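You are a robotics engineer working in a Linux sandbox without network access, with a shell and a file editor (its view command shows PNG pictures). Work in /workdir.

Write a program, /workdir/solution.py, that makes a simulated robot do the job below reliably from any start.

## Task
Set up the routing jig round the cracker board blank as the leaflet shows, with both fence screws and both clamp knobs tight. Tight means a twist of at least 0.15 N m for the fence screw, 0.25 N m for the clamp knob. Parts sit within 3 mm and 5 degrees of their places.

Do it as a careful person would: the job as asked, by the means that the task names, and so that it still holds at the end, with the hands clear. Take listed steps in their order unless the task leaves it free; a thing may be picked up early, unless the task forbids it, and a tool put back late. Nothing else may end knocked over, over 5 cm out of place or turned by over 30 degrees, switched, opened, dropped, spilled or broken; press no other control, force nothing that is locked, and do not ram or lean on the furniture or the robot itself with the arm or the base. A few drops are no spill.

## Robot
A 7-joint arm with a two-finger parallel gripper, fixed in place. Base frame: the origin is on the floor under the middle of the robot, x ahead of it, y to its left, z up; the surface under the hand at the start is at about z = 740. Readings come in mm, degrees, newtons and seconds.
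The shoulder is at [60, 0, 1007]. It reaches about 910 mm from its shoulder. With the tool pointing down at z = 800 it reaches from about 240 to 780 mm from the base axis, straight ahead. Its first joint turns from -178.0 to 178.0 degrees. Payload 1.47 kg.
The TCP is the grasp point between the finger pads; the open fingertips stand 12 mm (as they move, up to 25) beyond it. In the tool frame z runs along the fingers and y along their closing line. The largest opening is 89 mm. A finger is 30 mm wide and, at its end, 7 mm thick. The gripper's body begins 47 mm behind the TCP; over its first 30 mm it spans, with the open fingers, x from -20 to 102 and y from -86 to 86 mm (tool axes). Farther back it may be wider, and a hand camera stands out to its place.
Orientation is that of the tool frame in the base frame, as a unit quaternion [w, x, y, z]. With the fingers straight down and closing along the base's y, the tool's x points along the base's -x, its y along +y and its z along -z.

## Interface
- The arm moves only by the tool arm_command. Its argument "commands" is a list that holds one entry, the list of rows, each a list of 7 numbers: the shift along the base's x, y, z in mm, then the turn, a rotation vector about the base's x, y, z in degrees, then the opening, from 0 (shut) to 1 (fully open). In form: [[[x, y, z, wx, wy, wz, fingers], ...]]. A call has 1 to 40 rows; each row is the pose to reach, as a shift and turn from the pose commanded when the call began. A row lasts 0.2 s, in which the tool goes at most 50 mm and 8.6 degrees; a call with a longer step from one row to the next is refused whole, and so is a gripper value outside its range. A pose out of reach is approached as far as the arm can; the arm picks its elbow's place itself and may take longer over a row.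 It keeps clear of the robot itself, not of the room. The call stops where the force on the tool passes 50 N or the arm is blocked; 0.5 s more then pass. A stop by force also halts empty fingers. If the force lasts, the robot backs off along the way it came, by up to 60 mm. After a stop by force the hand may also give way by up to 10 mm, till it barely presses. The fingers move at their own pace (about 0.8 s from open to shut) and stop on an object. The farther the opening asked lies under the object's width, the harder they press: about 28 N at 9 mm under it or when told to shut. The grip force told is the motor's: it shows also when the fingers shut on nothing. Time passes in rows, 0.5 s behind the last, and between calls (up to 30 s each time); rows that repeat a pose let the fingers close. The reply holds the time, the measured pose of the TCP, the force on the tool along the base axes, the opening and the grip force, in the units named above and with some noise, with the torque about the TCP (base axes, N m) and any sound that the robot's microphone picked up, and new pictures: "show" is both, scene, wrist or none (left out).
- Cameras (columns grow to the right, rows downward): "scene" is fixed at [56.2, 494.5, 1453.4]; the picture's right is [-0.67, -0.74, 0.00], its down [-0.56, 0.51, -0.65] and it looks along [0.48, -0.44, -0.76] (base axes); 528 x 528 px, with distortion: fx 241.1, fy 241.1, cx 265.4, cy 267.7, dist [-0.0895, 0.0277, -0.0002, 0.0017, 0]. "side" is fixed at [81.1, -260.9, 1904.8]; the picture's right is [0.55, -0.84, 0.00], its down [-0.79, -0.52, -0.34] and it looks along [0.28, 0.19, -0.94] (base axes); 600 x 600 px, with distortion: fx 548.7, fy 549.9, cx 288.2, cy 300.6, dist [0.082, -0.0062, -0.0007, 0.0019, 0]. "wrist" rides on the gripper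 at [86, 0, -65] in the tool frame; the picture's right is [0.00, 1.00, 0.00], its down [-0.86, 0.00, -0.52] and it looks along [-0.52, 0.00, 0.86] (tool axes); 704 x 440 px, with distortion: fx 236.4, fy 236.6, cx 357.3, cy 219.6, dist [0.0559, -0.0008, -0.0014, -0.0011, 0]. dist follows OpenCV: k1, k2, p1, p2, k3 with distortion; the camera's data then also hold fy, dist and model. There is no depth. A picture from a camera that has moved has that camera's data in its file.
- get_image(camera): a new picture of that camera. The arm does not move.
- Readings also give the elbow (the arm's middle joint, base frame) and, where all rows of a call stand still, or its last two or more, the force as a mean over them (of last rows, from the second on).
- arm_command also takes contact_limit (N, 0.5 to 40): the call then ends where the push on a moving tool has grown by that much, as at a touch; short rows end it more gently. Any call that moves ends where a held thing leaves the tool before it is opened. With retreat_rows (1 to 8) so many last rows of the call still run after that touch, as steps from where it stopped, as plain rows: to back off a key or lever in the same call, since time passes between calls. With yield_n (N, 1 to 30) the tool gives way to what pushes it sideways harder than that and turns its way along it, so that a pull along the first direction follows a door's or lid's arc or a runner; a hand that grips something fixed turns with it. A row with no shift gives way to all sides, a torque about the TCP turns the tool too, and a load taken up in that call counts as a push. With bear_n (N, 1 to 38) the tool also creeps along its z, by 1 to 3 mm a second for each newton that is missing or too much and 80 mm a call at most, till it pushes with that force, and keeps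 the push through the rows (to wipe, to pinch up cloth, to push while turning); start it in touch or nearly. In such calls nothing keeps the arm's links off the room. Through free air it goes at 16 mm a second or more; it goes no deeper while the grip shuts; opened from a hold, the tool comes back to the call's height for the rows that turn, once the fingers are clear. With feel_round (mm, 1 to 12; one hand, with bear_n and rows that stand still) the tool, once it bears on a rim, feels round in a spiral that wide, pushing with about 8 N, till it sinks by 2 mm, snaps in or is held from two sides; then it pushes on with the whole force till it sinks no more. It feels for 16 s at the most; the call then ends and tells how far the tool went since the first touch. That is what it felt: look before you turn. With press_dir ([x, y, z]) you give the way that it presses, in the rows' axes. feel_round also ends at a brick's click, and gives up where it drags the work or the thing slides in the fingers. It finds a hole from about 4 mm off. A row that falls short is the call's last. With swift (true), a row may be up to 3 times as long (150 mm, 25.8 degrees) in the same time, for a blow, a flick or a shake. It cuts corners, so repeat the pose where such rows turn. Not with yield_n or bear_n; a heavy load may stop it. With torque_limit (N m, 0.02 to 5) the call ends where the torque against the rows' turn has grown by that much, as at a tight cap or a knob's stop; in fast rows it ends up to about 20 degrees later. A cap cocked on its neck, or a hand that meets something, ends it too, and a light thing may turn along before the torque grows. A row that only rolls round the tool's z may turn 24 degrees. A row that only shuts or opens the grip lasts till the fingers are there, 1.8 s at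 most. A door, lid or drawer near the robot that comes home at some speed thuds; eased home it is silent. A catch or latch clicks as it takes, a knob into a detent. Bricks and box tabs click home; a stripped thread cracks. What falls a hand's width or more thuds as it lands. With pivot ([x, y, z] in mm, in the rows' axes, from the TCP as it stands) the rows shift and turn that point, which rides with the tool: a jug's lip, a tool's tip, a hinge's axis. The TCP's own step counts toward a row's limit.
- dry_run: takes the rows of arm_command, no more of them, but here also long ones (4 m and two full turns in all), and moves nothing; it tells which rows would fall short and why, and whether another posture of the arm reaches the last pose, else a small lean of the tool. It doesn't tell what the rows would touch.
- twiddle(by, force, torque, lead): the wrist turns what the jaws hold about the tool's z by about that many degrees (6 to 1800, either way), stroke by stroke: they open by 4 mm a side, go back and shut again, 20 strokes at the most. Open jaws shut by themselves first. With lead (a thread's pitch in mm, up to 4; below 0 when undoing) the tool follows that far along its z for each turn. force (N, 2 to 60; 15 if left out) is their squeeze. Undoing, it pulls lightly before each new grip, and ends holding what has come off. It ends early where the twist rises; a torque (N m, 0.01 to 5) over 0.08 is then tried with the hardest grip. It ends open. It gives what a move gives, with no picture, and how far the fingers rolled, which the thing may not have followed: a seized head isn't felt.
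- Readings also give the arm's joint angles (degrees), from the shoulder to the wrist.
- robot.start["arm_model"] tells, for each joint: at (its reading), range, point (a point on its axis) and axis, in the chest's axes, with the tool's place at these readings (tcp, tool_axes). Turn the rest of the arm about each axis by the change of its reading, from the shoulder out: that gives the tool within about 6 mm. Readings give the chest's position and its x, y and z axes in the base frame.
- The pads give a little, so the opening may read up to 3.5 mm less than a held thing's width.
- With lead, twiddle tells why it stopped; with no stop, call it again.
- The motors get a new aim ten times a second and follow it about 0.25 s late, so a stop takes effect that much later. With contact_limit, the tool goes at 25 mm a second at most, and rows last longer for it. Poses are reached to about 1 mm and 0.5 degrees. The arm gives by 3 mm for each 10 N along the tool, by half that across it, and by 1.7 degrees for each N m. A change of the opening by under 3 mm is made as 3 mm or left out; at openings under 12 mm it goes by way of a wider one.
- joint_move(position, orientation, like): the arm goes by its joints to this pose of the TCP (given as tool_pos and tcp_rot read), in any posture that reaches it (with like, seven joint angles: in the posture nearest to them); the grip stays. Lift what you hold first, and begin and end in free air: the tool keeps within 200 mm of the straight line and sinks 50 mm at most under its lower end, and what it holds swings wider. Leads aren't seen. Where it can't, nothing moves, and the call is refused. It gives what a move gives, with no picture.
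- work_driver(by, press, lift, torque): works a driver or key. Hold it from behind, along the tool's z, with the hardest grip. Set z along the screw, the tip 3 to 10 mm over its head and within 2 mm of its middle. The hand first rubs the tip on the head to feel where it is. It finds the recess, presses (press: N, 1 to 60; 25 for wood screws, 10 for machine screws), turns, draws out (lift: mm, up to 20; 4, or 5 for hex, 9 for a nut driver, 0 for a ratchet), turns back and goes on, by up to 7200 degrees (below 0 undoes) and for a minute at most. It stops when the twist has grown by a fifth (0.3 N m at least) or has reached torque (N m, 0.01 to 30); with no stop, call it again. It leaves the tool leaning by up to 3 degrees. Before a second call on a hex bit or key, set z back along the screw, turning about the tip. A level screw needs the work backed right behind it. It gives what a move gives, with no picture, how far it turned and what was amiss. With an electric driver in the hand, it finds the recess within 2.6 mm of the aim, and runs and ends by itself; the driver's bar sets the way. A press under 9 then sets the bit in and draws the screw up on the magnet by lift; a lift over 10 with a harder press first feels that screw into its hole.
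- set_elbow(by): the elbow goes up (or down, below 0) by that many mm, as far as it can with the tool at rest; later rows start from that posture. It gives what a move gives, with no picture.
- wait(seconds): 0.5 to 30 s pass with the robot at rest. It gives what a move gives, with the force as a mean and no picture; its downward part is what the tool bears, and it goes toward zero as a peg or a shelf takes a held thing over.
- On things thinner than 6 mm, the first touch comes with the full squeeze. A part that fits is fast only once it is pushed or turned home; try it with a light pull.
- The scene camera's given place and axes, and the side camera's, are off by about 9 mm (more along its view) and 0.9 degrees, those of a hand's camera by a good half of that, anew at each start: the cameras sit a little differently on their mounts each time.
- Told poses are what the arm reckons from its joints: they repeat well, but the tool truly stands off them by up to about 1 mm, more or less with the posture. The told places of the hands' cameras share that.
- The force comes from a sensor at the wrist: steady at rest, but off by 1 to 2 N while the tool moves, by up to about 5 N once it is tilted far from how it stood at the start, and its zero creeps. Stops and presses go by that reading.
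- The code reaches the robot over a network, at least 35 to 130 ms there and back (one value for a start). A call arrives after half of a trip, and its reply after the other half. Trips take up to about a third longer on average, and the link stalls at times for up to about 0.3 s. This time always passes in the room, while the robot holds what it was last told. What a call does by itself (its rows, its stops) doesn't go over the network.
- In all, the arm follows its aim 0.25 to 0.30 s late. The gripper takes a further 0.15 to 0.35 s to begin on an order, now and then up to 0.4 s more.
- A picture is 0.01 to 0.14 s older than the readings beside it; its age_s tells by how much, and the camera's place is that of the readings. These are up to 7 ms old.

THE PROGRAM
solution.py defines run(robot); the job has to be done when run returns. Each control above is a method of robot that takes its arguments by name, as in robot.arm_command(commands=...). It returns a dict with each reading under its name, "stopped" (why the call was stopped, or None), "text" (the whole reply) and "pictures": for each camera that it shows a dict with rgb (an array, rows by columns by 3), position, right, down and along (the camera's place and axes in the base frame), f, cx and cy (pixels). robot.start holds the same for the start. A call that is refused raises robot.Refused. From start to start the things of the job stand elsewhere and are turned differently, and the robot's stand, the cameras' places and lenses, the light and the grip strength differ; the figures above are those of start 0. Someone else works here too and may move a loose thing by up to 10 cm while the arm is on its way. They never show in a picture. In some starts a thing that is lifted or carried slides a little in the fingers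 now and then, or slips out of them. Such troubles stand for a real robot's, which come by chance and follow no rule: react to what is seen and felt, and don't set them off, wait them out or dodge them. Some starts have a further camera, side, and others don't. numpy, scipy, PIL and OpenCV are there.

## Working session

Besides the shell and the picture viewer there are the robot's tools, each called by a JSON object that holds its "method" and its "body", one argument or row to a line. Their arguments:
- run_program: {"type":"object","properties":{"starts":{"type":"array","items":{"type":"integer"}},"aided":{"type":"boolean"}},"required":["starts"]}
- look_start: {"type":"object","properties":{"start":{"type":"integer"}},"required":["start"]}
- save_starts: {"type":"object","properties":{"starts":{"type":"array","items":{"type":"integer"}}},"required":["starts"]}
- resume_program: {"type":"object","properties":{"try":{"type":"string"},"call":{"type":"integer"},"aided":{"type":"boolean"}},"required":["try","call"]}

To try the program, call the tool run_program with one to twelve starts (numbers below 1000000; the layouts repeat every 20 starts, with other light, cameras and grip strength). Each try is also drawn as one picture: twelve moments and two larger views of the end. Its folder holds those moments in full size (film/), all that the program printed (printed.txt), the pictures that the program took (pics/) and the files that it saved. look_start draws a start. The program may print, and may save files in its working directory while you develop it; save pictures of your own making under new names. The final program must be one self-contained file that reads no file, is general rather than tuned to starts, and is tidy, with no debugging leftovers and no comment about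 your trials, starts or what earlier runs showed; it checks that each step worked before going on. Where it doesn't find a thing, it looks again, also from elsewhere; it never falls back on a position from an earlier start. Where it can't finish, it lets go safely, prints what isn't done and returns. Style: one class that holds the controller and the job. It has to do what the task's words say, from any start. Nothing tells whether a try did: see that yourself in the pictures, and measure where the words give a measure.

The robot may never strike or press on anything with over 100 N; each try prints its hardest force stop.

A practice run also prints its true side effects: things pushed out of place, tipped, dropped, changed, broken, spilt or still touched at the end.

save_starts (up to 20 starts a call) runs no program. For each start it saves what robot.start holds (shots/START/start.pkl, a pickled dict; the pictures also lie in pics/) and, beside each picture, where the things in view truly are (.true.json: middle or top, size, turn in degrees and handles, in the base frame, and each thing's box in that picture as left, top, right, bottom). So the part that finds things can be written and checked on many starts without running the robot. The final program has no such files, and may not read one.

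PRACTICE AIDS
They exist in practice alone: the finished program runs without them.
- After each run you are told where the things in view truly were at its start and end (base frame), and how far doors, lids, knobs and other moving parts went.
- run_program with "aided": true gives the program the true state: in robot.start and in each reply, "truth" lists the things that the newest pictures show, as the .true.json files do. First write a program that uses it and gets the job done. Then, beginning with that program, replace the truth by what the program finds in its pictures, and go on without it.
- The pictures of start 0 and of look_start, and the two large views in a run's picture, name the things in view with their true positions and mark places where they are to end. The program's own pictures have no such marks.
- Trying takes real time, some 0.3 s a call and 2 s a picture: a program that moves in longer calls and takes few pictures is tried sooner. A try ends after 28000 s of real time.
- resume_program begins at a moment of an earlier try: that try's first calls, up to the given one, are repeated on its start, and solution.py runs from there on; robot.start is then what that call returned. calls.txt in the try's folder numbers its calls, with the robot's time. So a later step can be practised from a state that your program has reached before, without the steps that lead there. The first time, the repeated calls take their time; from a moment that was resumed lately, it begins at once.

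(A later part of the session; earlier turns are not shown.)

```bash
cd /workdir; for s in 102 109; do echo "=== $s"; cut -c1-330 runs/023_start$s/ev.txt; done
```

```text
=== 102
#35 59s   scan 0 [ 0. 10.  0.] (600, 250) fence:0.75 blank:0.67 template:0.57 key:0.49 bar:0.75,0.74 knob:0.81,0.56 post:0.60,0.56 peg:0.79,0.60,0.59 screw:0.67,0.54 socket:0.80,0.80,0.80,0.79,0.79,0.66,0.50
#35 59s == fence [-0.  43.5 10. ] 226s real
#42 104s  inspect 1 fence 0.74 [-404.  -160.8   -1. ] t0 y2.8 err [-1.   0.8 -0.5] t0
#42 104s   take cost 3.3 tilt -0 wr 48 open 68/52 load [ 0.   0.  13.9] drop 0.0 gap 1.7 -> tilt 0 wr 95 [-0. 44. 10.]
#54 123s   gripped 52.0 off [ 0.9  1.4 -1. ] F [1.5 2.3 2.7]
#77 158s   insert True [-0.4 -0.3 30.5][0 -0 -0] [-0.4 -0.3 30.4][0 0 -0] [-0.1 -0.2 0.3][-0 0 -0]
#84 171s  seen_at 0 fence 0.87 [ 0.4 43.6 10.1] t0 y-0.1 err [-0.4  1.6 -0.3] t0 miss [0.4 0.1 0.1]
#84 171s == screw [45. 57. 16.] 329s real
#91 182s  inspect 2 screw 0.74 [ 480.2 -174.4   -5.4] t83 y-96.5 err [-0.   1.2  0.2] t83
#91 182s   take cost 8.2 tilt -0 wr -27 open 23/7 load [-6. -0. 22.] drop 0.0 gap 2.9 -> tilt -0 wr -22 [-80. -55.   6.]
#105 226s   gripped 12.8 off [-0.7 -0.4  0.1] F [-0.3  0.9  0.5]
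#120 256s  inspect 3 screw 0.65 [-80.  -53.9   5.6] t83 y-27.1 err [-0.2  1.4  0.2] t83
#120 256s   take cost 0.5 tilt -0 wr -20 open 29/13 load [12.9  0.  22.8] drop 0.0 gap 3.5 -> tilt 0 wr -22 [-80. -55.   6.]
#134 293s   gripped 12.8 off [-0.9 -0.3 -0.2] F [0.2 0.5 0.4]
#148 319s  inspect 4 screw 0.61 [-76.5 -55.9   5.6] t83 y-26.9 err [-0.1  1.5  0.2] t83
#148 319s   take cost 0.5 tilt -0 wr -19 open 29/13 load [12.9  0.  22.8] drop 0.0 gap 3.5 -> tilt 0 wr -22 [-80. -55.   6.]
#162 356s   gripped 12.8 off [0.2 0.5 0.4] F [0.3 0.2 1.3]
#176 381s  inspect 5 screw 0.58 [-80.7 -54.2   5.6] t83 y-140.9 err [-0.9  0.7  0.2] t83
#176 381s   take cost 18.0 tilt 20 wr 157 open 29/13 load [-7.6 -0.  28.6] drop 10.2 gap 1.3 -> tilt -63 wr -31 [45. 57. 16.]
#194 404s   gripped 13.1 off [-0.3  0.6  0. ] F [0.  0.9 1.1]
#217 438s   insert True [0.1 0 16.6][1 0 -0] [0.1 0 16.6][1 0 -0] [0.4 0.1 9.4][0 0 0]
#220 443s    fly failed [30.7 40.3 89.2] [74.2 32.9 94.2] tilt -20 wr 63 []
#220 443s    fly failed [30.7 40.3 89.2] [58.2 21.5 94.2] tilt -20 wr 32 []
#220 443s    fly failed [30.7 40.3 89.2] [82.3 50.7 94.2] tilt -20 wr 94 []
#220 443s    fly failed [30.7 40.3 89.2] [80.5 70.2 94.2] tilt -20 wr 123 []
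#220 443s    fly failed [30.7 40.3 89.2] [ 36.7  53.9 102.5] tilt -0 wr -61 []
#220 443s    fly failed [30.7 40.3 89.2] [ 53.3  60.1 102.5] tilt -0 wr 121 []
#220 443s    fly failed [30.7 40.3 89.2] [ 39.4  50.2 102.5] tilt -0 wr -30 []
#220 443s    fly failed [30.7 40.3 89.2] [ 53.7  55.5 102.5] tilt -0 wr 91 []
#220 443s    fly failed [30.7 40.3 89.2] [ 43.5  48.3 102.5] tilt -0 wr 0 []
#220 443s    fly failed [30.7 40.3 89.2] [ 51.8  51.4 102.5] tilt -0 wr 61 []
#220 443s    fly failed [30.7 40.3 89.2] [ 48.1  48.7 102.5] tilt -0 wr 30 []
#220 443s    fly failed [30.7 40.3 89.2] [ 69.5  -8.8 110.7] tilt -40 wr 34 []
#220 443s    fly failed [30.7 40.3 89.2] [ 76.8 -28.3  92.4] tilt -20 wr 35 []
#220 443s    fly failed [30.7 40.3 89.2] [115.2  -1.   92.4] tilt -20 wr 68 []
#220 443s    fly failed [30.7 40.3 89.2] [134.8  41.9  92.4] tilt -20 wr 99 []
#220 443s    fly failed [30.7 40.3 89.2] [ 36.3  58.5 102.5] tilt -0 wr -91 []
#220 443s    fly failed [30.7 40.3 89.2] [38.7 19.7 94.2] tilt -20 wr 0 []
#220 443s    fly failed [30.7 40.3 89.2] [ 99.1  12.3 110.7] tilt -40 wr 66 []
#220 443s    fly failed [30.7 40.3 89.2] [100.7  77.8 118.9] tilt -0 wr 125 []
#220 443s    fly failed [30.7 40.3 89.2] [103.6  47.1 118.9] tilt -0 wr 96 []
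#220 443s    fly failed [30.7 40.3 89.2] [-10.7  36.2 118.9] tilt -0 wr -65 []
#220 443s    fly failed [30.7 40.3 89.2] [ 90.8  19.2 118.9] tilt -0 wr 65 []
#220 443s    fly failed [30.7 40.3 89.2] [  7.2  11.2 118.9] tilt -0 wr -33 []
#220 443s    fly failed [30.7 40.3 89.2] [ 65.8   1.3 118.9] tilt -0 wr 33 []
#220 443s    fly failed [30.7 40.3 89.2] [ 35.1  -1.6 118.9] tilt -0 wr 0 []
#220 443s    fly failed [30.7 40.3 89.2] [130.3  88.8  92.4] tilt -20 wr 127 []
#220 443s    fly failed [30.7 40.3 89.2] [114.2  45.4 110.7] tilt -40 wr 97 []
#220 443s    fly failed [30.7 40.3 89.2] [-13.6  66.9 118.9] tilt -0 wr -96 []
#220 443s    fly failed [30.7 40.3 89.2] [172.9  35.5  86.6] tilt -40 wr 103 []
#220 443s    fly failed [30.7 40.3 89.2] [ 29.9 -32.8  92.4] tilt -20 wr 0 []
#220 443s    fly failed [30.7 40.3 89.2] [20.9 27.8 94.2] tilt -20 wr -32 []
#220 443s    fly failed [30.7 40.3 89.2] [ 9.5 43.8 94.2] tilt -20 wr -63 []
#220 443s    fly failed [30.7 40.3 89.2] [ 38.2  62.6 102.5] tilt -0 wr -121 []
#220 443s    fly failed [30.7 40.3 89.2] [ 7.7 63.3 94.2] tilt -20 wr -94 []
#220 443s    fly failed [30.7 40.3 89.2] [ 90.3 -64.5  86.6] tilt -40 wr 38 []
#220 443s    fly failed [30.7 40.3 89.2] [ -0.8  94.8 118.9] tilt -0 wr -125 []
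#220 443s    fly failed [30.7 40.3 89.2] [162.9 -40.3 125.2] tilt -40 wr 75 []
#220 443s    fly failed [30.7 40.3 89.2] [-40.3  25.2  92.4] tilt -20 wr -68 []
#220 443s    fly failed [30.7 40.3 89.2] [-13.  -13.2  92.4] tilt -20 wr -35 []
#220 443s    fly failed [30.7 40.3 89.2] [-82.9  78.5  86.6] tilt -40 wr -103 []
#220 443s    fly failed [30.7 40.3 89.2] [15.8 81.1 94.2] tilt -20 wr -123 []
#220 443s    fly failed [30.7 40.3 89.2] [-44.8  72.1  92.4] tilt -20 wr -99 []
#220 443s    fly failed [30.7 40.3 89.2] [-25.2 115.   92.4] tilt -20 wr -127 []
#220 443s    fly failed [30.7 40.3 89.2] [-24.2  68.6 110.7] tilt -40 wr -97 []
#220 443s    fly failed [30.7 40.3 89.2] [-20.8  32.5 110.7] tilt -40 wr -66 []
#220 443s    fly failed [30.7 40.3 89.2] [-76.5  11.7  86.6] tilt -40 wr -72 []
#220 443s    fly failed [30.7 40.3 89.2] [  0.3   2.9 110.7] tilt -40 wr -34 []
#220 443s    fly failed [30.7 40.3 89.2] [-37.6 -43.   86.6] tilt -40 wr -38 []
#220 443s  seen_at 1 screw 0.00 [45. 57. 16.] t0 y45.0 err [166.6  -9.5  10.5] t83 miss [0. 0. 0.]
#221 456s    fly failed [30.7 40.3 89.2] [74.6 32.9 93.5] tilt -20 wr 63 []
#221 456s    fly failed [30.7 40.3 89.2] [58.6 21.6 93.5] tilt -20 wr 32 []
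#221 456s    fly failed [30.7 40.3 89.2] [82.8 50.8 93.5] tilt -20 wr 94 []
#221 456s    fly failed [30.7 40.3 89.2] [80.9 70.3 93.5] tilt -20 wr 123 []
#221 456s    fly failed [30.7 40.3 89.2] [ 37.2  54.  101.8] tilt -0 wr -61 []
#221 456s    fly failed [30.7 40.3 89.2] [ 53.7  60.2 101.8] tilt -0 wr 121 []
#221 456s    fly failed [30.7 40.3 89.2] [ 39.8  50.3 101.8] tilt -0 wr -30 []
#221 456s    fly failed [30.7 40.3 89.2] [ 54.1  55.6 101.8] tilt -0 wr 91 []
#221 456s    fly failed [30.7 40.3 89.2] [ 44.   48.4 101.8] tilt -0 wr 0 []
#221 456s    fly failed [30.7 40.3 89.2] [ 52.2  51.5 101.8] tilt -0 wr 61 []
#221 456s    fly failed [30.7 40.3 89.2] [ 48.5  48.8 101.8] tilt -0 wr 30 []
#221 456s    fly failed [30.7 40.3 89.2] [ 77.2 -28.2  91.7] tilt -20 wr 35 []
#221 456s    fly failed [30.7 40.3 89.2] [ 69.9  -8.7 110. ] tilt -40 wr 34 []
#221 456s    fly failed [30.7 40.3 89.2] [115.6  -0.9  91.7] tilt -20 wr 68 []
#221 456s    fly failed [30.7 40.3 89.2] [135.2  41.9  91.7] tilt -20 wr 99 []
#221 456s    fly failed [30.7 40.3 89.2] [ 36.7  58.5 101.8] tilt -0 wr -91 []
#221 456s    fly failed [30.7 40.3 89.2] [39.1 19.7 93.5] tilt -20 wr 0 []
#221 456s    fly failed [30.7 40.3 89.2] [ 99.5  12.3 110. ] tilt -40 wr 66 []
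#221 456s    fly failed [30.7 40.3 89.2] [101.1  77.8 118.2] tilt -0 wr 125 []
#221 456s    fly failed [30.7 40.3 89.2] [104.   47.2 118.2] tilt -0 wr 96 []
#221 456s    fly failed [30.7 40.3 89.2] [-10.2  36.4 118.2] tilt -0 wr -65 []
#221 456s    fly failed [30.7 40.3 89.2] [ 91.2  19.2 118.2] tilt -0 wr 65 []
#221 456s    fly failed [30.7 40.3 89.2] [  7.6  11.3 118.2] tilt -0 wr -33 []
#221 456s    fly failed [30.7 40.3 89.2] [ 66.2   1.4 118.2] tilt -0 wr 33 []
#221 456s    fly failed [30.7 40.3 89.2] [ 35.5  -1.5 118.2] tilt -0 wr 0 []
#221 456s    fly failed [30.7 40.3 89.2] [130.7  88.8  91.7] tilt -20 wr 127 []
#221 456s    fly failed [30.7 40.3 89.2] [114.7  45.4 110. ] tilt -40 wr 97 []
#221 456s    fly failed [30.7 40.3 89.2] [-13.1  67.  118.2] tilt -0 wr -96 []
#221 456s    fly failed [30.7 40.3 89.2] [173.3  35.5  85.9] tilt -40 wr 103 []
#221 456s    fly failed [30.7 40.3 89.2] [ 30.3 -32.7  91.7] tilt -20 wr 0 []
#221 456s    fly failed [30.7 40.3 89.2] [21.3 27.9 93.5] tilt -20 wr -32 []
#221 456s    fly failed [30.7 40.3 89.2] [10.  43.9 93.5] tilt -20 wr -63 []
#221 456s    fly failed [30.7 40.3 89.2] [ 38.6  62.7 101.8] tilt -0 wr -121 []
#221 456s    fly failed [30.7 40.3 89.2] [ 90.7 -64.5  85.9] tilt -40 wr 38 []
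#221 456s    fly failed [30.7 40.3 89.2] [163.2 -40.3 124.5] tilt -40 wr 75 []
#221 456s    fly failed [30.7 40.3 89.2] [ 8.1 63.4 93.5] tilt -20 wr -94 []
#221 456s    fly failed [30.7 40.3 89.2] [ -0.3  94.9 118.2] tilt -0 wr -125 []
#221 456s    fly failed [30.7 40.3 89.2] [-39.9  25.3  91.7] tilt -20 wr -68 []
#221 456s    fly failed [30.7 40.3 89.2] [-12.6 -13.1  91.7] tilt -20 wr -35 []
#221 456s    fly failed [30.7 40.3 89.2] [-82.4  78.7  85.9] tilt -40 wr -103 []
#221 456s    fly failed [30.7 40.3 89.2] [16.3 81.2 93.5] tilt -20 wr -123 []
#221 456s    fly failed [30.7 40.3 89.2] [-44.3  72.2  91.7] tilt -20 wr -99 []
#221 456s    fly failed [30.7 40.3 89.2] [-24.7 115.1  91.7] tilt -20 wr -127 []
#221 456s    fly failed [30.7 40.3 89.2] [-23.8  68.8 110. ] tilt -40 wr -97 []
#221 456s    fly failed [30.7 40.3 89.2] [-76.1  11.9  85.9] tilt -40 wr -72 []
#221 456s    fly failed [30.7 40.3 89.2] [-20.4  32.6 110. ] tilt -40 wr -66 []
#221 456s    fly failed [30.7 40.3 89.2] [  0.7   3.  110. ] tilt -40 wr -34 []
#221 456s    fly failed [30.7 40.3 89.2] [-37.2 -42.9  85.9] tilt -40 wr -38 []
#221 456s  inspect 6 NONE for screw 0.42 [45.4 57.1 15.3] t0 y45.0 err [167.   -9.7   9.8] t83
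#222 471s    fly failed [30.7 40.3 89.2] [ 578.7 -198.2   91.9] tilt -0 wr 95 []
#222 471s    fly failed [30.7 40.3 89.2] [ 553.7 -151.   106.6] tilt -0 wr -60 []
#222 471s    fly failed [30.7 40.3 89.2] [ 554.5 -147.5  106.6] tilt -0 wr -30 []
#222 471s    fly failed [30.7 40.3 89.2] [ 541.2 -144.3  106.6] tilt -0 wr 119 []
#222 471s    fly failed [30.7 40.3 89.2] [ 543.7 -141.6  106.6] tilt -0 wr 89 []
#222 471s    fly failed [30.7 40.3 89.2] [ 547.2 -140.6  106.6] tilt -0 wr 60 []
#222 471s    fly failed [30.7 40.3 89.2] [ 550.8 -141.4  106.6] tilt -0 wr 30 []
#222 471s    fly failed [30.7 40.3 89.2] [ 553.4 -143.9  106.6] tilt -0 wr 0 []
#222 471s    fly failed [30.7 40.3 89.2] [ 495.1 -119.5   91.9] tilt -0 wr -64 []
#222 471s    fly failed [30.7 40.3 89.2] [ 549.2 -207.    91.9] tilt -0 wr 64 []
#222 471s    fly failed [30.7 40.3 89.2] [ 488.1 -149.4   91.9] tilt -0 wr -33 []
#222 471s    fly failed [30.7 40.3 89.2] [ 519.3 -200.    91.9] tilt -0 wr 33 []
#222 471s    fly failed [30.7 40.3 89.2] [ 496.9 -178.9   91.9] tilt -0 wr 0 []
#222 471s    fly failed [30.7 40.3 89.2] [ 551.2 -153.7  106.6] tilt -0 wr -89 []
#222 471s    fly failed [30.7 40.3 89.2] [516.2 -97.1  91.9] tilt -0 wr -95 []
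#222 471s    fly failed [30.7 40.3 89.2] [ 531.5 -177.2  101.9] tilt -20 wr 31 []
#222 471s    fly failed [30.7 40.3 89.2] [ 548.4 -181.2  101.9] tilt -20 wr 62 []
#222 471s    fly failed [30.7 40.3 89.2] [ 565.1 -176.2  101.9] tilt -20 wr 93 []
#222 471s    fly failed [30.7 40.3 89.2] [ 518.9 -165.3  101.9] tilt -20 wr 0 []
#222 471s    fly failed [30.7 40.3 89.2] [ 501.1 -233.7   99.7] tilt -20 wr 35 []
#222 471s    fly failed [30.7 40.3 89.2] [ 513.9 -148.7  101.9] tilt -20 wr -31 []
#222 471s    fly failed [30.7 40.3 89.2] [ 529.8 -119.1  101.9] tilt -20 wr -93 []
#222 471s    fly failed [30.7 40.3 89.2] [ 517.8 -131.7  101.9] tilt -20 wr -62 []
#222 471s    fly failed [30.7 40.3 89.2] [ 461.4 -101.4   99.7] tilt -20 wr -67 []
#222 471s    fly failed [30.7 40.3 89.2] [ 547.6 -154.7  106.6] tilt -0 wr -119 []
#222 471s    fly failed [30.7 40.3 89.2] [ 550.3 -245.3   99.7] tilt -20 wr 67 []
#222 471s    fly failed [30.7 40.3 89.2] [ 464.3 -199.    99.7] tilt -20 wr 0 []
#222 471s    fly failed [30.7 40.3 89.2] [ 552.  -300.5   98.2] tilt -40 wr 72 []
#222 471s    fly failed [30.7 40.3 89.2] [ 475.  -282.3   98.2] tilt -40 wr 38 []
#222 471s    fly failed [30.7 40.3 89.2] [ 549.8 -228.   127.5] tilt -40 wr 66 []
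#222 471s    fly failed [30.7 40.3 89.2] [ 509.4 -218.4  127.5] tilt -40 wr 34 []
#222 471s    fly failed [30.7 40.3 89.2] [ 449.8 -150.6   99.7] tilt -20 wr -35 []
#222 471s    fly failed [30.7 40.3 89.2] [ 476.7 -109.6  127.5] tilt -40 wr -66 []
#222 471s    fly failed [30.7 40.3 89.2] [412.8 -75.2  98.2] tilt -40 wr -72 []
#222 471s    fly failed [30.7 40.3 89.2] [ 467.1 -150.1  127.5] tilt -40 wr -34 []
#222 471s    fly failed [30.7 40.3 89.2] [ 394.6 -152.2   98.2] tilt -40 wr -38 []
#222 471s  inspect 6 NONE for screw 0.69 [ 547.4 -147.7  -11. ] t104 y101.8 err [ 0.5  1.7 -2.5] t110
#223 481s    fly failed [30.7 40.3 89.2] [74.6 32.9 93.5] tilt -20 wr 63 []
#223 481s    fly failed [30.7 40.3 89.2] [58.6 21.6 93.5] tilt -20 wr 32 []
#223 481s    fly failed [30.7 40.3 89.2] [82.8 50.8 93.5] tilt -20 wr 94 []
#223 481s    fly failed [30.7 40.3 89.2] [80.9 70.3 93.5] tilt -20 wr 123 []
#223 481s    fly failed [30.7 40.3 89.2] [ 37.2  54.  101.8] tilt -0 wr -61 []
#223 481s    fly failed [30.7 40.3 89.2] [ 53.7  60.2 101.8] tilt -0 wr 121 []
#223 481s    fly failed [30.7 40.3 89.2] [ 39.8  50.3 101.8] tilt -0 wr -30 []
#223 481s    fly failed [30.7 40.3 89.2] [ 54.1  55.6 101.8] tilt -0 wr 91 []
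#223 481s    fly failed [30.7 40.3 89.2] [ 44.   48.4 101.8] tilt -0 wr 0 []
#223 481s    fly failed [30.7 40.3 89.2] [ 52.2  51.5 101.8] tilt -0 wr 61 []
#223 481s    fly failed [30.7 40.3 89.2] [ 48.5  48.8 101.8] tilt -0 wr 30 []
#223 481s    fly failed [30.7 40.3 89.2] [ 77.2 -28.2  91.7] tilt -20 wr 35 []
#223 481s    fly failed [30.7 40.3 89.2] [ 69.9  -8.7 110. ] tilt -40 wr 34 []
#223 481s    fly failed [30.7 40.3 89.2] [115.6  -0.9  91.7] tilt -20 wr 68 []
#223 481s    fly failed [30.7 40.3 89.2] [135.2  41.9  91.7] tilt -20 wr 99 []
#223 481s    fly failed [30.7 40.3 89.2] [ 36.7  58.5 101.8] tilt -0 wr -91 []
#223 481s    fly failed [30.7 40.3 89.2] [39.1 19.7 93.5] tilt -20 wr 0 []
#223 481s    fly failed [30.7 40.3 89.2] [ 99.5  12.3 110. ] tilt -40 wr 66 []
#223 481s    fly failed [30.7 40.3 89.2] [101.1  77.8 118.2] tilt -0 wr 125 []
#223 481s    fly failed [30.7 40.3 89.2] [104.   47.2 118.2] tilt -0 wr 96 []
#223 481s    fly failed [30.7 40.3 89.2] [-10.2  36.4 118.2] tilt -0 wr -65 []
#223 481s    fly failed [30.7 40.3 89.2] [ 91.2  19.2 118.2] tilt -0 wr 65 []
#223 481s    fly failed [30.7 40.3 89.2] [  7.6  11.3 118.2] tilt -0 wr -33 []
#223 481s    fly failed [30.7 40.3 89.2] [ 66.2   1.4 118.2] tilt -0 wr 33 []
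#223 481s    fly failed [30.7 40.3 89.2] [ 35.5  -1.5 118.2] tilt -0 wr 0 []
#223 481s    fly failed [30.7 40.3 89.2] [130.7  88.8  91.7] tilt -20 wr 127 []
#223 481s    fly failed [30.7 40.3 89.2] [114.7  45.4 110. ] tilt -40 wr 97 []
#223 481s    fly failed [30.7 40.3 89.2] [-13.1  67.  118.2] tilt -0 wr -96 []
#223 481s    fly failed [30.7 40.3 89.2] [173.3  35.5  85.9] tilt -40 wr 103 []
< truncated lines 187-2094 >
...ilt -20 wr -59 []
#278 605s    fly failed [-30.7  40.6  89.3] [  52.  -191.3  216.6] tilt -35 wr 69 []
#278 605s    fly failed [-30.7  40.6  89.3] [ -44.4 -204.4  216.6] tilt -35 wr -69 []
#278 605s    fly failed [-30.7  40.6  89.3] [ 104.5 -212.7  194.4] tilt -50 wr 78 []
#278 605s    fly failed [-30.7  40.6  89.3] [ -89.3 -239.2  194.4] tilt -50 wr -78 []
#278 605s    fly failed [-30.7  40.6  89.3] [-11.3 -86.8 207.9] tilt -0 wr 0 []
#278 605s    fly failed [-30.7  40.6  89.3] [ -77.7 -138.2  207.9] tilt -0 wr 50 []
#278 605s    fly failed [-30.7  40.6  89.3] [  66.4 -118.6  207.9] tilt -0 wr -50 []
#278 605s    fly failed [-30.7  40.6  89.3] [ 157.2 -178.5  154.7] tilt -20 wr 0 []
#278 605s    fly failed [-30.7  40.6  89.3] [ 166.  -176.7  154.7] tilt -20 wr 61 []
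#278 605s    fly failed [-30.7  40.6  89.3] [ 151.2 -171.9  154.7] tilt -20 wr -61 []
#278 605s    fly failed [-30.7  40.6  89.3] [ 194.4 -208.1  146.8] tilt -35 wr 67 []
#278 605s    fly failed [-30.7  40.6  89.3] [ 109.8 -180.7  146.8] tilt -35 wr -67 []
#278 605s    fly failed [-30.7  40.6  89.3] [ 220.4 -236.9  128.2] tilt -50 wr 74 []
#278 605s    fly failed [-30.7  40.6  89.3] [  71.9 -188.8  128.2] tilt -50 wr -74 []
#278 605s    fly failed [-30.7  40.6  89.3] [ 174.8 -124.4  147.9] tilt -0 wr 0 []
#278 605s    fly failed [-30.7  40.6  89.3] [ 127.9 -134.4  147.9] tilt -0 wr 54 []
#278 605s    fly failed [-30.7  40.6  89.3] [ 206.9 -160.   147.9] tilt -0 wr -54 []
#278 605s    fly failed [-30.7  40.6  89.3] [ 161.4 -165.8  223.4] tilt -20 wr 0 []
#278 605s    fly failed [-30.7  40.6  89.3] [ 157.1 -166.7  223.4] tilt -20 wr 59 []
#278 605s    fly failed [-30.7  40.6  89.3] [ 164.3 -169.1  223.4] tilt -20 wr -59 []
#278 605s    fly failed [-30.7  40.6  89.3] [ 197.6 -211.7  216.6] tilt -35 wr 68 []
#278 605s    fly failed [-30.7  40.6  89.3] [ 105.1 -181.7  216.6] tilt -35 wr -68 []
#278 605s    fly failed [-30.7  40.6  89.3] [ 235.6 -253.9  194.4] tilt -50 wr 78 []
#278 605s    fly failed [-30.7  40.6  89.3] [  49.6 -193.6  194.4] tilt -50 wr -78 []
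#278 605s    fly failed [-30.7  40.6  89.3] [185.9 -90.1 207.9] tilt -0 wr 0 []
#278 605s    fly failed [-30.7  40.6  89.3] [ 103.8 -107.7  207.9] tilt -0 wr 50 []
#278 605s    fly failed [-30.7  40.6  89.3] [ 242.1 -152.5  207.9] tilt -0 wr -50 []
#278 605s    fly failed [-30.7  40.6  89.3] [157.9 -48.7 154.7] tilt -20 wr 0 []
#278 605s    fly failed [-30.7  40.6  89.3] [166.5 -46.1 154.7] tilt -20 wr 61 []
#278 605s    fly failed [-30.7  40.6  89.3] [151.4 -42.6 154.7] tilt -20 wr -61 []
#278 605s    fly failed [-30.7  40.6  89.3] [197.4 -75.2 146.8] tilt -35 wr 65 []
#278 605s    fly failed [-30.7  40.6  89.3] [110.9 -54.8 146.8] tilt -35 wr -65 []
#278 605s    fly failed [-30.7  40.6  89.3] [ 225.6 -101.8  128.2] tilt -50 wr 70 []
#278 605s    fly failed [-30.7  40.6  89.3] [ 73.7 -66.  128.2] tilt -50 wr -70 []
#278 605s    fly failed [-30.7  40.6  89.3] [171.    6.6 147.9] tilt -0 wr 0 []
#278 605s    fly failed [-30.7  40.6  89.3] [125.1  -7.2 147.9] tilt -0 wr 55 []
#278 605s    fly failed [-30.7  40.6  89.3] [205.9 -26.2 147.9] tilt -0 wr -55 []
#278 605s    fly failed [-30.7  40.6  89.3] [161.  -35.7 223.4] tilt -20 wr 0 []
#278 605s    fly failed [-30.7  40.6  89.3] [156.8 -37.  223.4] tilt -20 wr 60 []
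#278 605s    fly failed [-30.7  40.6  89.3] [164.2 -38.7 223.4] tilt -20 wr -60 []
#278 605s    fly failed [-30.7  40.6  89.3] [147.1 -94.7 216.6] tilt -35 wr 0 []
#278 605s    fly failed [-30.7  40.6  89.3] [200.9 -78.5 216.6] tilt -35 wr 66 []
#278 605s    fly failed [-30.7  40.6  89.3] [106.2 -56.2 216.6] tilt -35 wr -66 []
#278 605s    fly failed [-30.7  40.6  89.3] [ 242.2 -117.4  194.4] tilt -50 wr 73 []
#278 605s    fly failed [-30.7  40.6  89.3] [ 51.9 -72.5 194.4] tilt -50 wr -73 []
#278 605s    fly failed [-30.7  40.6  89.3] [179.3  41.7 207.9] tilt -0 wr 0 []
#278 605s    fly failed [-30.7  40.6  89.3] [ 98.9  17.5 207.9] tilt -0 wr 52 []
#278 605s    fly failed [-30.7  40.6  89.3] [240.4 -15.8 207.9] tilt -0 wr -52 []
#278 605s    fly failed [-30.7  40.6  89.3] [158.4 101.2 154.7] tilt -20 wr 0 []
#278 605s    fly failed [-30.7  40.6  89.3] [166.9 104.2 154.7] tilt -20 wr 61 []
#278 605s    fly failed [-30.7  40.6  89.3] [151.6 107.  154.7] tilt -20 wr -61 []
#278 605s    fly failed [-30.7  40.6  89.3] [199.2  76.9 146.8] tilt -35 wr 64 []
#278 605s    fly failed [-30.7  40.6  89.3] [111.7  92.6 146.8] tilt -35 wr -64 []
#278 605s    fly failed [-30.7  40.6  89.3] [228.9  51.9 128.2] tilt -50 wr 68 []
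#278 605s    fly failed [-30.7  40.6  89.3] [ 75.2  79.4 128.2] tilt -50 wr -68 []
#278 605s    fly failed [-30.7  40.6  89.3] [168.5 157.2 147.9] tilt -0 wr 0 []
#278 605s    fly failed [-30.7  40.6  89.3] [123.4 140.9 147.9] tilt -0 wr 56 []
#278 605s    fly failed [-30.7  40.6  89.3] [205.1 126.3 147.9] tilt -0 wr -56 []
#278 605s    fly failed [-30.7  40.6  89.3] [160.8 114.3 223.4] tilt -20 wr 0 []
#278 605s    fly failed [-30.7  40.6  89.3] [156.6 112.8 223.4] tilt -20 wr 60 []
#278 605s    fly failed [-30.7  40.6  89.3] [164.1 111.5 223.4] tilt -20 wr -60 []
#278 605s    fly failed [-30.7  40.6  89.3] [150.1  54.7 216.6] tilt -35 wr 0 []
#278 605s    fly failed [-30.7  40.6  89.3] [202.9  73.8 216.6] tilt -35 wr 65 []
#278 605s    fly failed [-30.7  40.6  89.3] [107.1  90.9 216.6] tilt -35 wr -65 []
#278 605s    fly failed [-30.7  40.6  89.3] [246.3  37.2 194.4] tilt -50 wr 70 []
#278 605s    fly failed [-30.7  40.6  89.3] [ 53.8  71.7 194.4] tilt -50 wr -70 []
#278 605s    fly failed [-30.7  40.6  89.3] [ 95.8 164.2 207.9] tilt -0 wr 54 []
#278 605s    fly failed [-30.7  40.6  89.3] [239.  138.5 207.9] tilt -0 wr -54 []
#278 605s    fly failed [-30.7  40.6  89.3] [316.4 101.8 154.7] tilt -20 wr 0 []
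#278 605s    fly failed [-30.7  40.6  89.3] [325.3 102.8 154.7] tilt -20 wr 61 []
#278 605s    fly failed [-30.7  40.6  89.3] [311.1 109.  154.7] tilt -20 wr -61 []
#278 605s    fly failed [-30.7  40.6  89.3] [350.5  68.8 146.8] tilt -35 wr 64 []
#278 605s    fly failed [-30.7  40.6  89.3] [269.  104.2 146.8] tilt -35 wr -64 []
#278 605s    fly failed [-30.7  40.6  89.3] [373.6  37.6 128.2] tilt -50 wr 67 []
#278 605s    fly failed [-30.7  40.6  89.3] [230.4  99.8 128.2] tilt -50 wr -67 []
#278 605s    fly failed [-30.7  40.6  89.3] [321.7 114.  223.4] tilt -20 wr 0 []
#278 605s    fly failed [-30.7  40.6  89.3] [317.4 113.5 223.4] tilt -20 wr 60 []
#278 605s    fly failed [-30.7  40.6  89.3] [324.4 110.5 223.4] tilt -20 wr -60 []
#278 605s    fly failed [-30.7  40.6  89.3] [297.6  58.5 216.6] tilt -35 wr 0 []
#278 605s    fly failed [-30.7  40.6  89.3] [353.4  64.8 216.6] tilt -35 wr 64 []
#278 605s    fly failed [-30.7  40.6  89.3] [264.2 103.6 216.6] tilt -35 wr -64 []
#278 605s    fly failed [-30.7  40.6  89.3] [387.2  19.3 194.4] tilt -50 wr 69 []
#278 605s    fly failed [-30.7  40.6  89.3] [207.8  97.2 194.4] tilt -50 wr -69 []
#278 605s    fly failed [-30.7  40.6  89.3] [315.6 -47.8 154.7] tilt -20 wr 0 []
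#278 605s    fly failed [-30.7  40.6  89.3] [324.5 -47.7 154.7] tilt -20 wr 61 []
#278 605s    fly failed [-30.7  40.6  89.3] [311.  -40.  154.7] tilt -20 wr -61 []
#278 605s    fly failed [-30.7  40.6  89.3] [345.9 -84.3 146.8] tilt -35 wr 65 []
#278 605s    fly failed [-30.7  40.6  89.3] [268.7 -40.3 146.8] tilt -35 wr -65 []
#278 605s    fly failed [-30.7  40.6  89.3] [ 365.5 -117.8  128.2] tilt -50 wr 69 []
#278 605s    fly failed [-30.7  40.6  89.3] [229.9 -40.4 128.2] tilt -50 wr -69 []
#278 605s    fly failed [-30.7  40.6  89.3] [343.7   1.6 147.9] tilt -0 wr 0 []
#278 605s    fly failed [-30.7  40.6  89.3] [295.8   1.4 147.9] tilt -0 wr 56 []
#278 605s    fly failed [-30.7  40.6  89.3] [367.9 -39.8 147.9] tilt -0 wr -56 []
#278 605s    fly failed [-30.7  40.6  89.3] [322.2 -36.2 223.4] tilt -20 wr 0 []
#278 605s    fly failed [-30.7  40.6  89.3] [317.8 -36.2 223.4] tilt -20 wr 60 []
#278 605s    fly failed [-30.7  40.6  89.3] [324.4 -40.  223.4] tilt -20 wr -60 []
#278 605s    fly failed [-30.7  40.6  89.3] [292.1 -88.8 216.6] tilt -35 wr 0 []
#278 605s    fly failed [-30.7  40.6  89.3] [348.3 -88.5 216.6] tilt -35 wr 65 []
#278 605s    fly failed [-30.7  40.6  89.3] [263.8 -40.3 216.6] tilt -35 wr -65 []
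#278 605s    fly failed [-30.7  40.6  89.3] [ 376.9 -137.5  194.4] tilt -50 wr 71 []
#278 605s    fly failed [-30.7  40.6  89.3] [207.1 -40.6 194.4] tilt -50 wr -71 []
#278 605s    fly failed [-30.7  40.6  89.3] [361.6  32.9 207.9] tilt -0 wr 0 []
#278 605s    fly failed [-30.7  40.6  89.3] [277.7  32.5 207.9] tilt -0 wr 53 []
#278 605s    fly failed [-30.7  40.6  89.3] [404.  -39.6 207.9] tilt -0 wr -53 []
#278 605s    fly failed [-30.7  40.6  89.3] [ 314.5 -177.1  154.7] tilt -20 wr 0 []
#278 605s    fly failed [-30.7  40.6  89.3] [ 323.3 -178.3  154.7] tilt -20 wr 61 []
#278 605s    fly failed [-30.7  40.6  89.3] [ 311.1 -168.7  154.7] tilt -20 wr -61 []
#278 605s    fly failed [-30.7  40.6  89.3] [ 339.1 -217.6  146.8] tilt -35 wr 66 []
#278 605s    fly failed [-30.7  40.6  89.3] [ 269.2 -162.8  146.8] tilt -35 wr -66 []
#278 605s    fly failed [-30.7  40.6  89.3] [ 353.6 -253.6  128.2] tilt -50 wr 71 []
#278 605s    fly failed [-30.7  40.6  89.3] [ 230.8 -157.3  128.2] tilt -50 wr -71 []
#278 605s    fly failed [-30.7  40.6  89.3] [ 349.6 -132.3  147.9] tilt -0 wr 0 []
#278 605s    fly failed [-30.7  40.6  89.3] [ 302.1 -125.5  147.9] tilt -0 wr 55 []
#278 605s    fly failed [-30.7  40.6  89.3] [ 367.4 -176.8  147.9] tilt -0 wr -55 []
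#278 605s    fly failed [-30.7  40.6  89.3] [ 322.7 -166.5  223.4] tilt -20 wr 0 []
#278 605s    fly failed [-30.7  40.6  89.3] [ 318.4 -165.9  223.4] tilt -20 wr 60 []
#278 605s    fly failed [-30.7  40.6  89.3] [ 324.3 -170.6  223.4] tilt -20 wr -60 []
#278 605s    fly failed [-30.7  40.6  89.3] [ 285.3 -214.2  216.6] tilt -35 wr 0 []
#278 605s    fly failed [-30.7  40.6  89.3] [ 341.  -222.1  216.6] tilt -35 wr 67 []
#278 605s    fly failed [-30.7  40.6  89.3] [ 264.4 -162.1  216.6] tilt -35 wr -67 []
#278 605s    fly failed [-30.7  40.6  89.3] [ 362.1 -274.8  194.4] tilt -50 wr 74 []
#278 605s    fly failed [-30.7  40.6  89.3] [ 208.2 -154.1  194.4] tilt -50 wr -74 []
#278 605s    fly failed [-30.7  40.6  89.3] [ 371.8 -103.9  207.9] tilt -0 wr 0 []
#278 605s    fly failed [-30.7  40.6  89.3] [288.7 -92.1 207.9] tilt -0 wr 51 []
#278 605s    fly failed [-30.7  40.6  89.3] [ 403.1 -181.8  207.9] tilt -0 wr -51 []
#278 605s    fly failed [-30.7  40.6  89.3] [ 473.  -175.6  154.7] tilt -20 wr 0 []
#278 605s    fly failed [-30.7  40.6  89.3] [ 481.4 -178.9  154.7] tilt -20 wr 61 []
#278 605s    fly failed [-30.7  40.6  89.3] [ 471.6 -166.8  154.7] tilt -20 wr -61 []
#278 605s    fly failed [-30.7  40.6  89.3] [ 487.8 -220.7  146.8] tilt -35 wr 65 []
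#278 605s    fly failed [-30.7  40.6  89.3] [ 432.2 -151.4  146.8] tilt -35 wr -65 []
#278 605s    fly failed [-30.7  40.6  89.3] [ 493.8 -259.1  128.2] tilt -50 wr 69 []
#278 605s    fly failed [-30.7  40.6  89.3] [ 396.  -137.4  128.2] tilt -50 wr -69 []
#278 605s    fly failed [-30.7  40.6  89.3] [ 517.3 -140.   147.9] tilt -0 wr 0 []
#278 605s    fly failed [-30.7  40.6  89.3] [ 472.7 -122.7  147.9] tilt -0 wr 56 []
#278 605s    fly failed [-30.7  40.6  89.3] [ 524.7 -187.3  147.9] tilt -0 wr -56 []
#278 605s    fly failed [-30.7  40.6  89.3] [ 483.4 -167.3  223.4] tilt -20 wr 0 []
#278 605s    fly failed [-30.7  40.6  89.3] [ 479.3 -165.7  223.4] tilt -20 wr 60 []
#278 605s    fly failed [-30.7  40.6  89.3] [ 484.1 -171.6  223.4] tilt -20 wr -60 []
#278 605s    fly failed [-30.7  40.6  89.3] [ 436.2 -205.2  216.6] tilt -35 wr 0 []
#278 605s    fly failed [-30.7  40.6  89.3] [ 488.6 -225.5  216.6] tilt -35 wr 65 []
#278 605s    fly failed [-30.7  40.6  89.3] [ 427.6 -149.7  216.6] tilt -35 wr -65 []
#278 605s    fly failed [-30.7  40.6  89.3] [ 497.2 -281.6  194.4] tilt -50 wr 71 []
#278 605s    fly failed [-30.7  40.6  89.3] [ 374.7 -129.1  194.4] tilt -50 wr -71 []
#278 605s    fly failed [-30.7  40.6  89.3] [ 545.4 -117.4  207.9] tilt -0 wr 0 []
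#278 605s    fly failed [-30.7  40.6  89.3] [467.2 -87.  207.9] tilt -0 wr 53 []
#278 605s    fly failed [-30.7  40.6  89.3] [ 558.3 -200.4  207.9] tilt -0 wr -53 []
#278 605s    fly failed [-30.7  40.6  89.3] [474.  -46.6 154.7] tilt -20 wr 0 []
#278 605s    fly failed [-30.7  40.6  89.3] [482.7 -48.5 154.7] tilt -20 wr 61 []
#278 605s    fly failed [-30.7  40.6  89.3] [471.2 -38.1 154.7] tilt -20 wr -61 []
#278 605s    fly failed [-30.7  40.6  89.3] [495.7 -88.8 146.8] tilt -35 wr 64 []
#278 605s    fly failed [-30.7  40.6  89.3] [429.9 -29.2 146.8] tilt -35 wr -64 []
#278 605s    fly failed [-30.7  40.6  89.3] [ 507.6 -125.8  128.2] tilt -50 wr 67 []
#278 605s    fly failed [-30.7  40.6  89.3] [391.9 -21.  128.2] tilt -50 wr -67 []
#278 605s    fly failed [-30.7  40.6  89.3] [512.2  -4.5 147.9] tilt -0 wr 0 []
#278 605s    fly failed [-30.7  40.6  89.3] [465.3   5.6 147.9] tilt -0 wr 56 []
#278 605s    fly failed [-30.7  40.6  89.3] [526.8 -50.1 147.9] tilt -0 wr -56 []
#278 605s    fly failed [-30.7  40.6  89.3] [482.9 -36.8 223.4] tilt -20 wr 0 []
#278 605s    fly failed [-30.7  40.6  89.3] [478.7 -35.8 223.4] tilt -20 wr 60 []
#278 605s    fly failed [-30.7  40.6  89.3] [484.3 -40.9 223.4] tilt -20 wr -60 []
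#278 605s    fly failed [-30.7  40.6  89.3] [442.3 -81.6 216.6] tilt -35 wr 0 []
#278 605s    fly failed [-30.7  40.6  89.3] [497.2 -93.5 216.6] tilt -35 wr 65 []
#278 605s    fly failed [-30.7  40.6  89.3] [425.1 -28.2 216.6] tilt -35 wr -65 []
#278 605s    fly failed [-30.7  40.6  89.3] [ 514.6 -147.5  194.4] tilt -50 wr 69 []
#278 605s    fly failed [-30.7  40.6  89.3] [369.6 -16.2 194.4] tilt -50 wr -69 []
#278 605s    fly failed [-30.7  40.6  89.3] [454.3  39.9 207.9] tilt -0 wr 54 []
#278 605s    fly failed [-30.7  40.6  89.3] [562.1 -57.7 207.9] tilt -0 wr -54 []
#278 605s    fly failed [-30.7  40.6  89.3] [474.9 102.6 154.7] tilt -20 wr 0 []
#278 605s    fly failed [-30.7  40.6  89.3] [450.9  67.8 146.8] tilt -35 wr 0 []
#278 605s    fly failed [-30.7  40.6  89.3] [502.   63.7 146.8] tilt -35 wr 63 []
#278 605s    fly failed [-30.7  40.6  89.3] [428.9 114.1 146.8] tilt -35 wr -63 []
#278 605s    fly failed [-30.7  40.6  89.3] [518.7  28.6 128.2] tilt -50 wr 66 []
#278 605s    fly failed [-30.7  40.6  89.3] [390.2 117.2 128.2] tilt -50 wr -66 []
#278 605s    fly failed [-30.7  40.6  89.3] [482.5 113.6 223.4] tilt -20 wr 0 []
#278 605s    fly failed [-30.7  40.6  89.3] [448.1  63.7 216.6] tilt -35 wr 0 []
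#278 605s    fly failed [-30.7  40.6  89.3] [504.1  59.3 216.6] tilt -35 wr 64 []
#278 605s    fly failed [-30.7  40.6  89.3] [424.  114.5 216.6] tilt -35 wr -64 []
#278 605s    fly failed [-30.7  40.6  89.3] [528.5   8.  194.4] tilt -50 wr 68 []
#278 605s    fly failed [-30.7  40.6  89.3] [367.4 119.  194.4] tilt -50 wr -68 []
#278 605s   scan 7 [-0. 30.  0.] (600, 270) screw:
#278 605s    fly failed [-30.7  40.6  89.3] [ -0. -60. 260.] tilt -0 wr -1 []
#279 640s END 1147s real fe 3 sc 3 T sc> sc 3
```

```bash
cd /workdir; cat dev/off.py dev/show.py dev/mock.py; ls dev
```

```text
import pickle, sys, importlib
sys.path.insert(0,'/workdir/dev')
from jig import *
import jig
from cam import save, grid
np.set_printoptions(suppress=True, precision=2, linewidth=170)
class Fake:
    start = pickle.load(open('/workdir/shots/0/start.pkl','rb'))
    class Refused(Exception): pass
def load(run):
    D = pickle.load(open(f'/workdir/runs/{run}/log.pkl','rb'))
    f = Fake()
    if 'start' in D: f.start = D['start']
    s = JigSetter(f); s.mount=D['mount']; s.cast=D['cast']; s.jig=D['jig']; s.things=D['things']; s.floors=D['floors']
    import glob; files = sorted(glob.glob(f'/workdir/runs/{run}/pics/*_wrist.png'), key=lambda f: int(f.split('/')[-1].split('_')[0]))[1:]
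    class V:
        c = {}
        def __len__(self): return len(D['log'])
        def __getitem__(self, i):
            if i not in self.c:
                v = Record(**D['log'][i]); v.rgb = (v.rgb if 'rgb' in D['log'][i] else cv2.imread(files[i])[..., ::-1]).astype(np.uint8); s.aim(v); s.prepare(v); self.c[i] = v
            return self.c[i]
    return s, V(), D
def overlay(s, t, v, h=40, z=5, others=(), dots=True):
    c = s.project(v, t.p); M = np.array([[z,0,z*(h-c[0])],[0,z,z*(h-c[1])]])
    im = np.clip(cv2.warpAffine(v.rgb, M, (int(2*h*z),int(2*h*z)), flags=cv2.INTER_CUBIC),0,255).astype(np.uint8)
    if dots:
        E, sil = s.visible_edges(t, v, list(others))
        if len(E):
            px = s.project(v, t.p + E[:, :3] @ t.R.T)
            for q, k in zip(px*z + M[:,2], sil):
                cv2.circle(im, (int(round(q[0])), int(round(q[1]))), 1 if z>2 else 0, (255,0,255) if k else (0,255,255), -1)
    return im
def nearest_truth(D, t):
    L = D['T'].get(t.kind) if 'T' in D else [o for v in D['log'] for o in v['truth'] or [] if o['name'].split()[-1] == t.kind]
    return L and min(L, key=lambda o: np.linalg.norm(t.p - o['centre']))
def desc(s, D, t):
    b = nearest_truth(D, t)
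    j = s.jig.R.T @ (t.p - s.jig.p)
    return '%-9s %.2f jig %s tilt %3.0f %s' % (t.kind, t.score, j.round(1), slope(t.R[:,2]), 'err %s tilt %s' % ((t.p - b['centre']).round(1), b['tilt']) if b else '')
def rescan(s, V, D, i, kinds=None):
    n,m,sp,k,st = D['scans'][i]; s.things, s.floors = pickle.loads(st)
    s.scan([V[j] for j in n], m, sp, kinds or k)
    return [V[j] for j in n], m
from off import *
import time
def tl(R): return np.degrees(np.arcsin(np.clip(-R[2,0],-1,1)))
def show(s,h):
    if h is None: return 'None'
    ax=h.goal[1]@h.load.R.T
    return 'cost %.1f tilt %.0f wrist %.0f open %.0f/%.0f load %s drop %.1f gap %.1f -> tilt %.0f wrist %.0f at %s'%(h.cost,tl(h.R),s.wrist_turn(h.p,h.R),h.opening,h.width,h.load.p.round(1),h.drop,h.gap,tl(ax),s.wrist_turn(h.goal[0],ax),(s.jig.R.T@(h.goal[0]-s.jig.p)).round(0))
"kinematic dry run of the whole job on a logged scene (no contacts, no pictures)"
import sys, os, time
from show import *
exec(open('/workdir/dev/dbg.py').read().split('CAP =')[0]); CAP=1e9
os.chdir('/tmp')
class Mock:
    class Refused(Exception): pass
    def __init__(m,start): m.start=start
    def rep(m,stopped=None):
        s=m.s; j=s.inverse(m.p,m.R)
        if j is None: s.say('   out of easy reach',s.J(m.p))
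        return {'tool_pos':m.p,'tcp_rot':np.roll(Rotation.from_matrix(m.R).as_quat(),1),'joint angles':s.joints if j is None else j,'width':m.w,'wrist_force':[0,0,0.],'torque':[0,0,m.T],'stopped':stopped,'text':''}
    def arm_command(m,commands,**o):
        import json; json.dumps([commands,o]); rows=np.array(commands[0]); assert 1<=len(rows)<=40,len(rows)
        d=np.diff(np.vstack([np.zeros(7),rows]),axis=0); assert np.linalg.norm(d[:,:3],axis=1).max()<=50
        Rs=[np.eye(3)]+[rotation(r[3:6]) for r in rows]; a=max(angle_between(x,y) for x,y in zip(Rs,Rs[1:]))
        assert a<=8.6 or (a<=24 and abs(m.R[2,2])>0.999),a
        r=rows[-1]; m.p=m.p+r[:3]; m.R=rotation(r[3:6])@m.R
        m.w=max(r[6]*89,m.obj) if r[6]==0 else r[6]*89
        if r[6]>0: m.T=0
        if 'torque_limit' in o: m.T+=0.5; return m.rep('torque')
        if r[5]>0.5: m.T=0
        return m.rep()
    def joint_move(m,position,orientation,like):
        m.p=np.array(position); m.R=Rotation.from_quat(np.roll(orientation,-1)).as_matrix(); return m.rep()
class M(Dbg):
    def find(s,kind,near=None,avoid=()):
        L=[t for t in s.loose(kind) if not any(np.linalg.norm(t.p-p)<12 for p in avoid)]
        if not L: raise Stuck('none '+kind)
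        t=min(L,key=lambda t:np.linalg.norm(t.p-(s.jig.p if near is None else near))); s.say(' find',s.d(t)); return t
    def has_moved(s,p): return False
    def take(s,part,hold,check): s.robot.r.obj=hold.width; return super().take(part,hold,check)
    def spin(s,part,seat): s.robot.r.obj=HANDLING[part.kind].width; return super().spin(part,seat)
    def put_down(s,goal):
        r=super().put_down(goal); s.glide(*s.tool_for(*goal)); return r
    def seen_at(s,kind,pose):
        t=s.thing(kind,*pose); t.score=0.8; return t
def scene(run):
    s0,V,D=load(run); r=Mock(D['start']); s=M(r); r.s=s
    s.jig=s0.jig; s.mount=s0.mount; s.things,s.floors=pickle.loads(D['scans'][1][4])
    r.p,r.R=s.overhead(); r.w=0; r.obj=0; r.T=0; s.note(r.rep()); return s
if __name__=='__main__':
  for run in sys.argv[1:]:
    s=scene(run); t=time.time()
    for kind,seats in STEPS:
        try: s.do_step(kind,seats)
        except Stuck as e: s.stats.append('STUCK:'+str(e))
    s.park(); print(run,'%ds'%(time.time()-t),' '.join(s.stats)); os.system('grep -E "drive|reach|failed|FAILED" ev.txt | cut -c1-150 | head -12')
bamap.py
base.py
cal.pkl
cal1.py
cal2.py
cam.py
collect.py
collect2.py
dbg.py
ds.py
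ed.py
fit.pkl
jig.py
jig_v1.py
jig_v2.py
jig_v3.py
kin.py
m.py
mk.sh
mock.py
o1.py
o10.py
o11.py
o12.py
o13.py
o14.py
o15.py
o16.py
o17.py
o18.py
o19.py
o2.py
o20.py
o21.py
o22.py
o23.py
o24.py
o3.py
o4.py
o5.py
o6.py
o7.py
o8.py
o9.py
off.py
p1.py
p2.py
p3.py
run_look.py
show.py
t1.py
t2.py
t3.py
t4.py
t5.py
t6.py
x1.py
```

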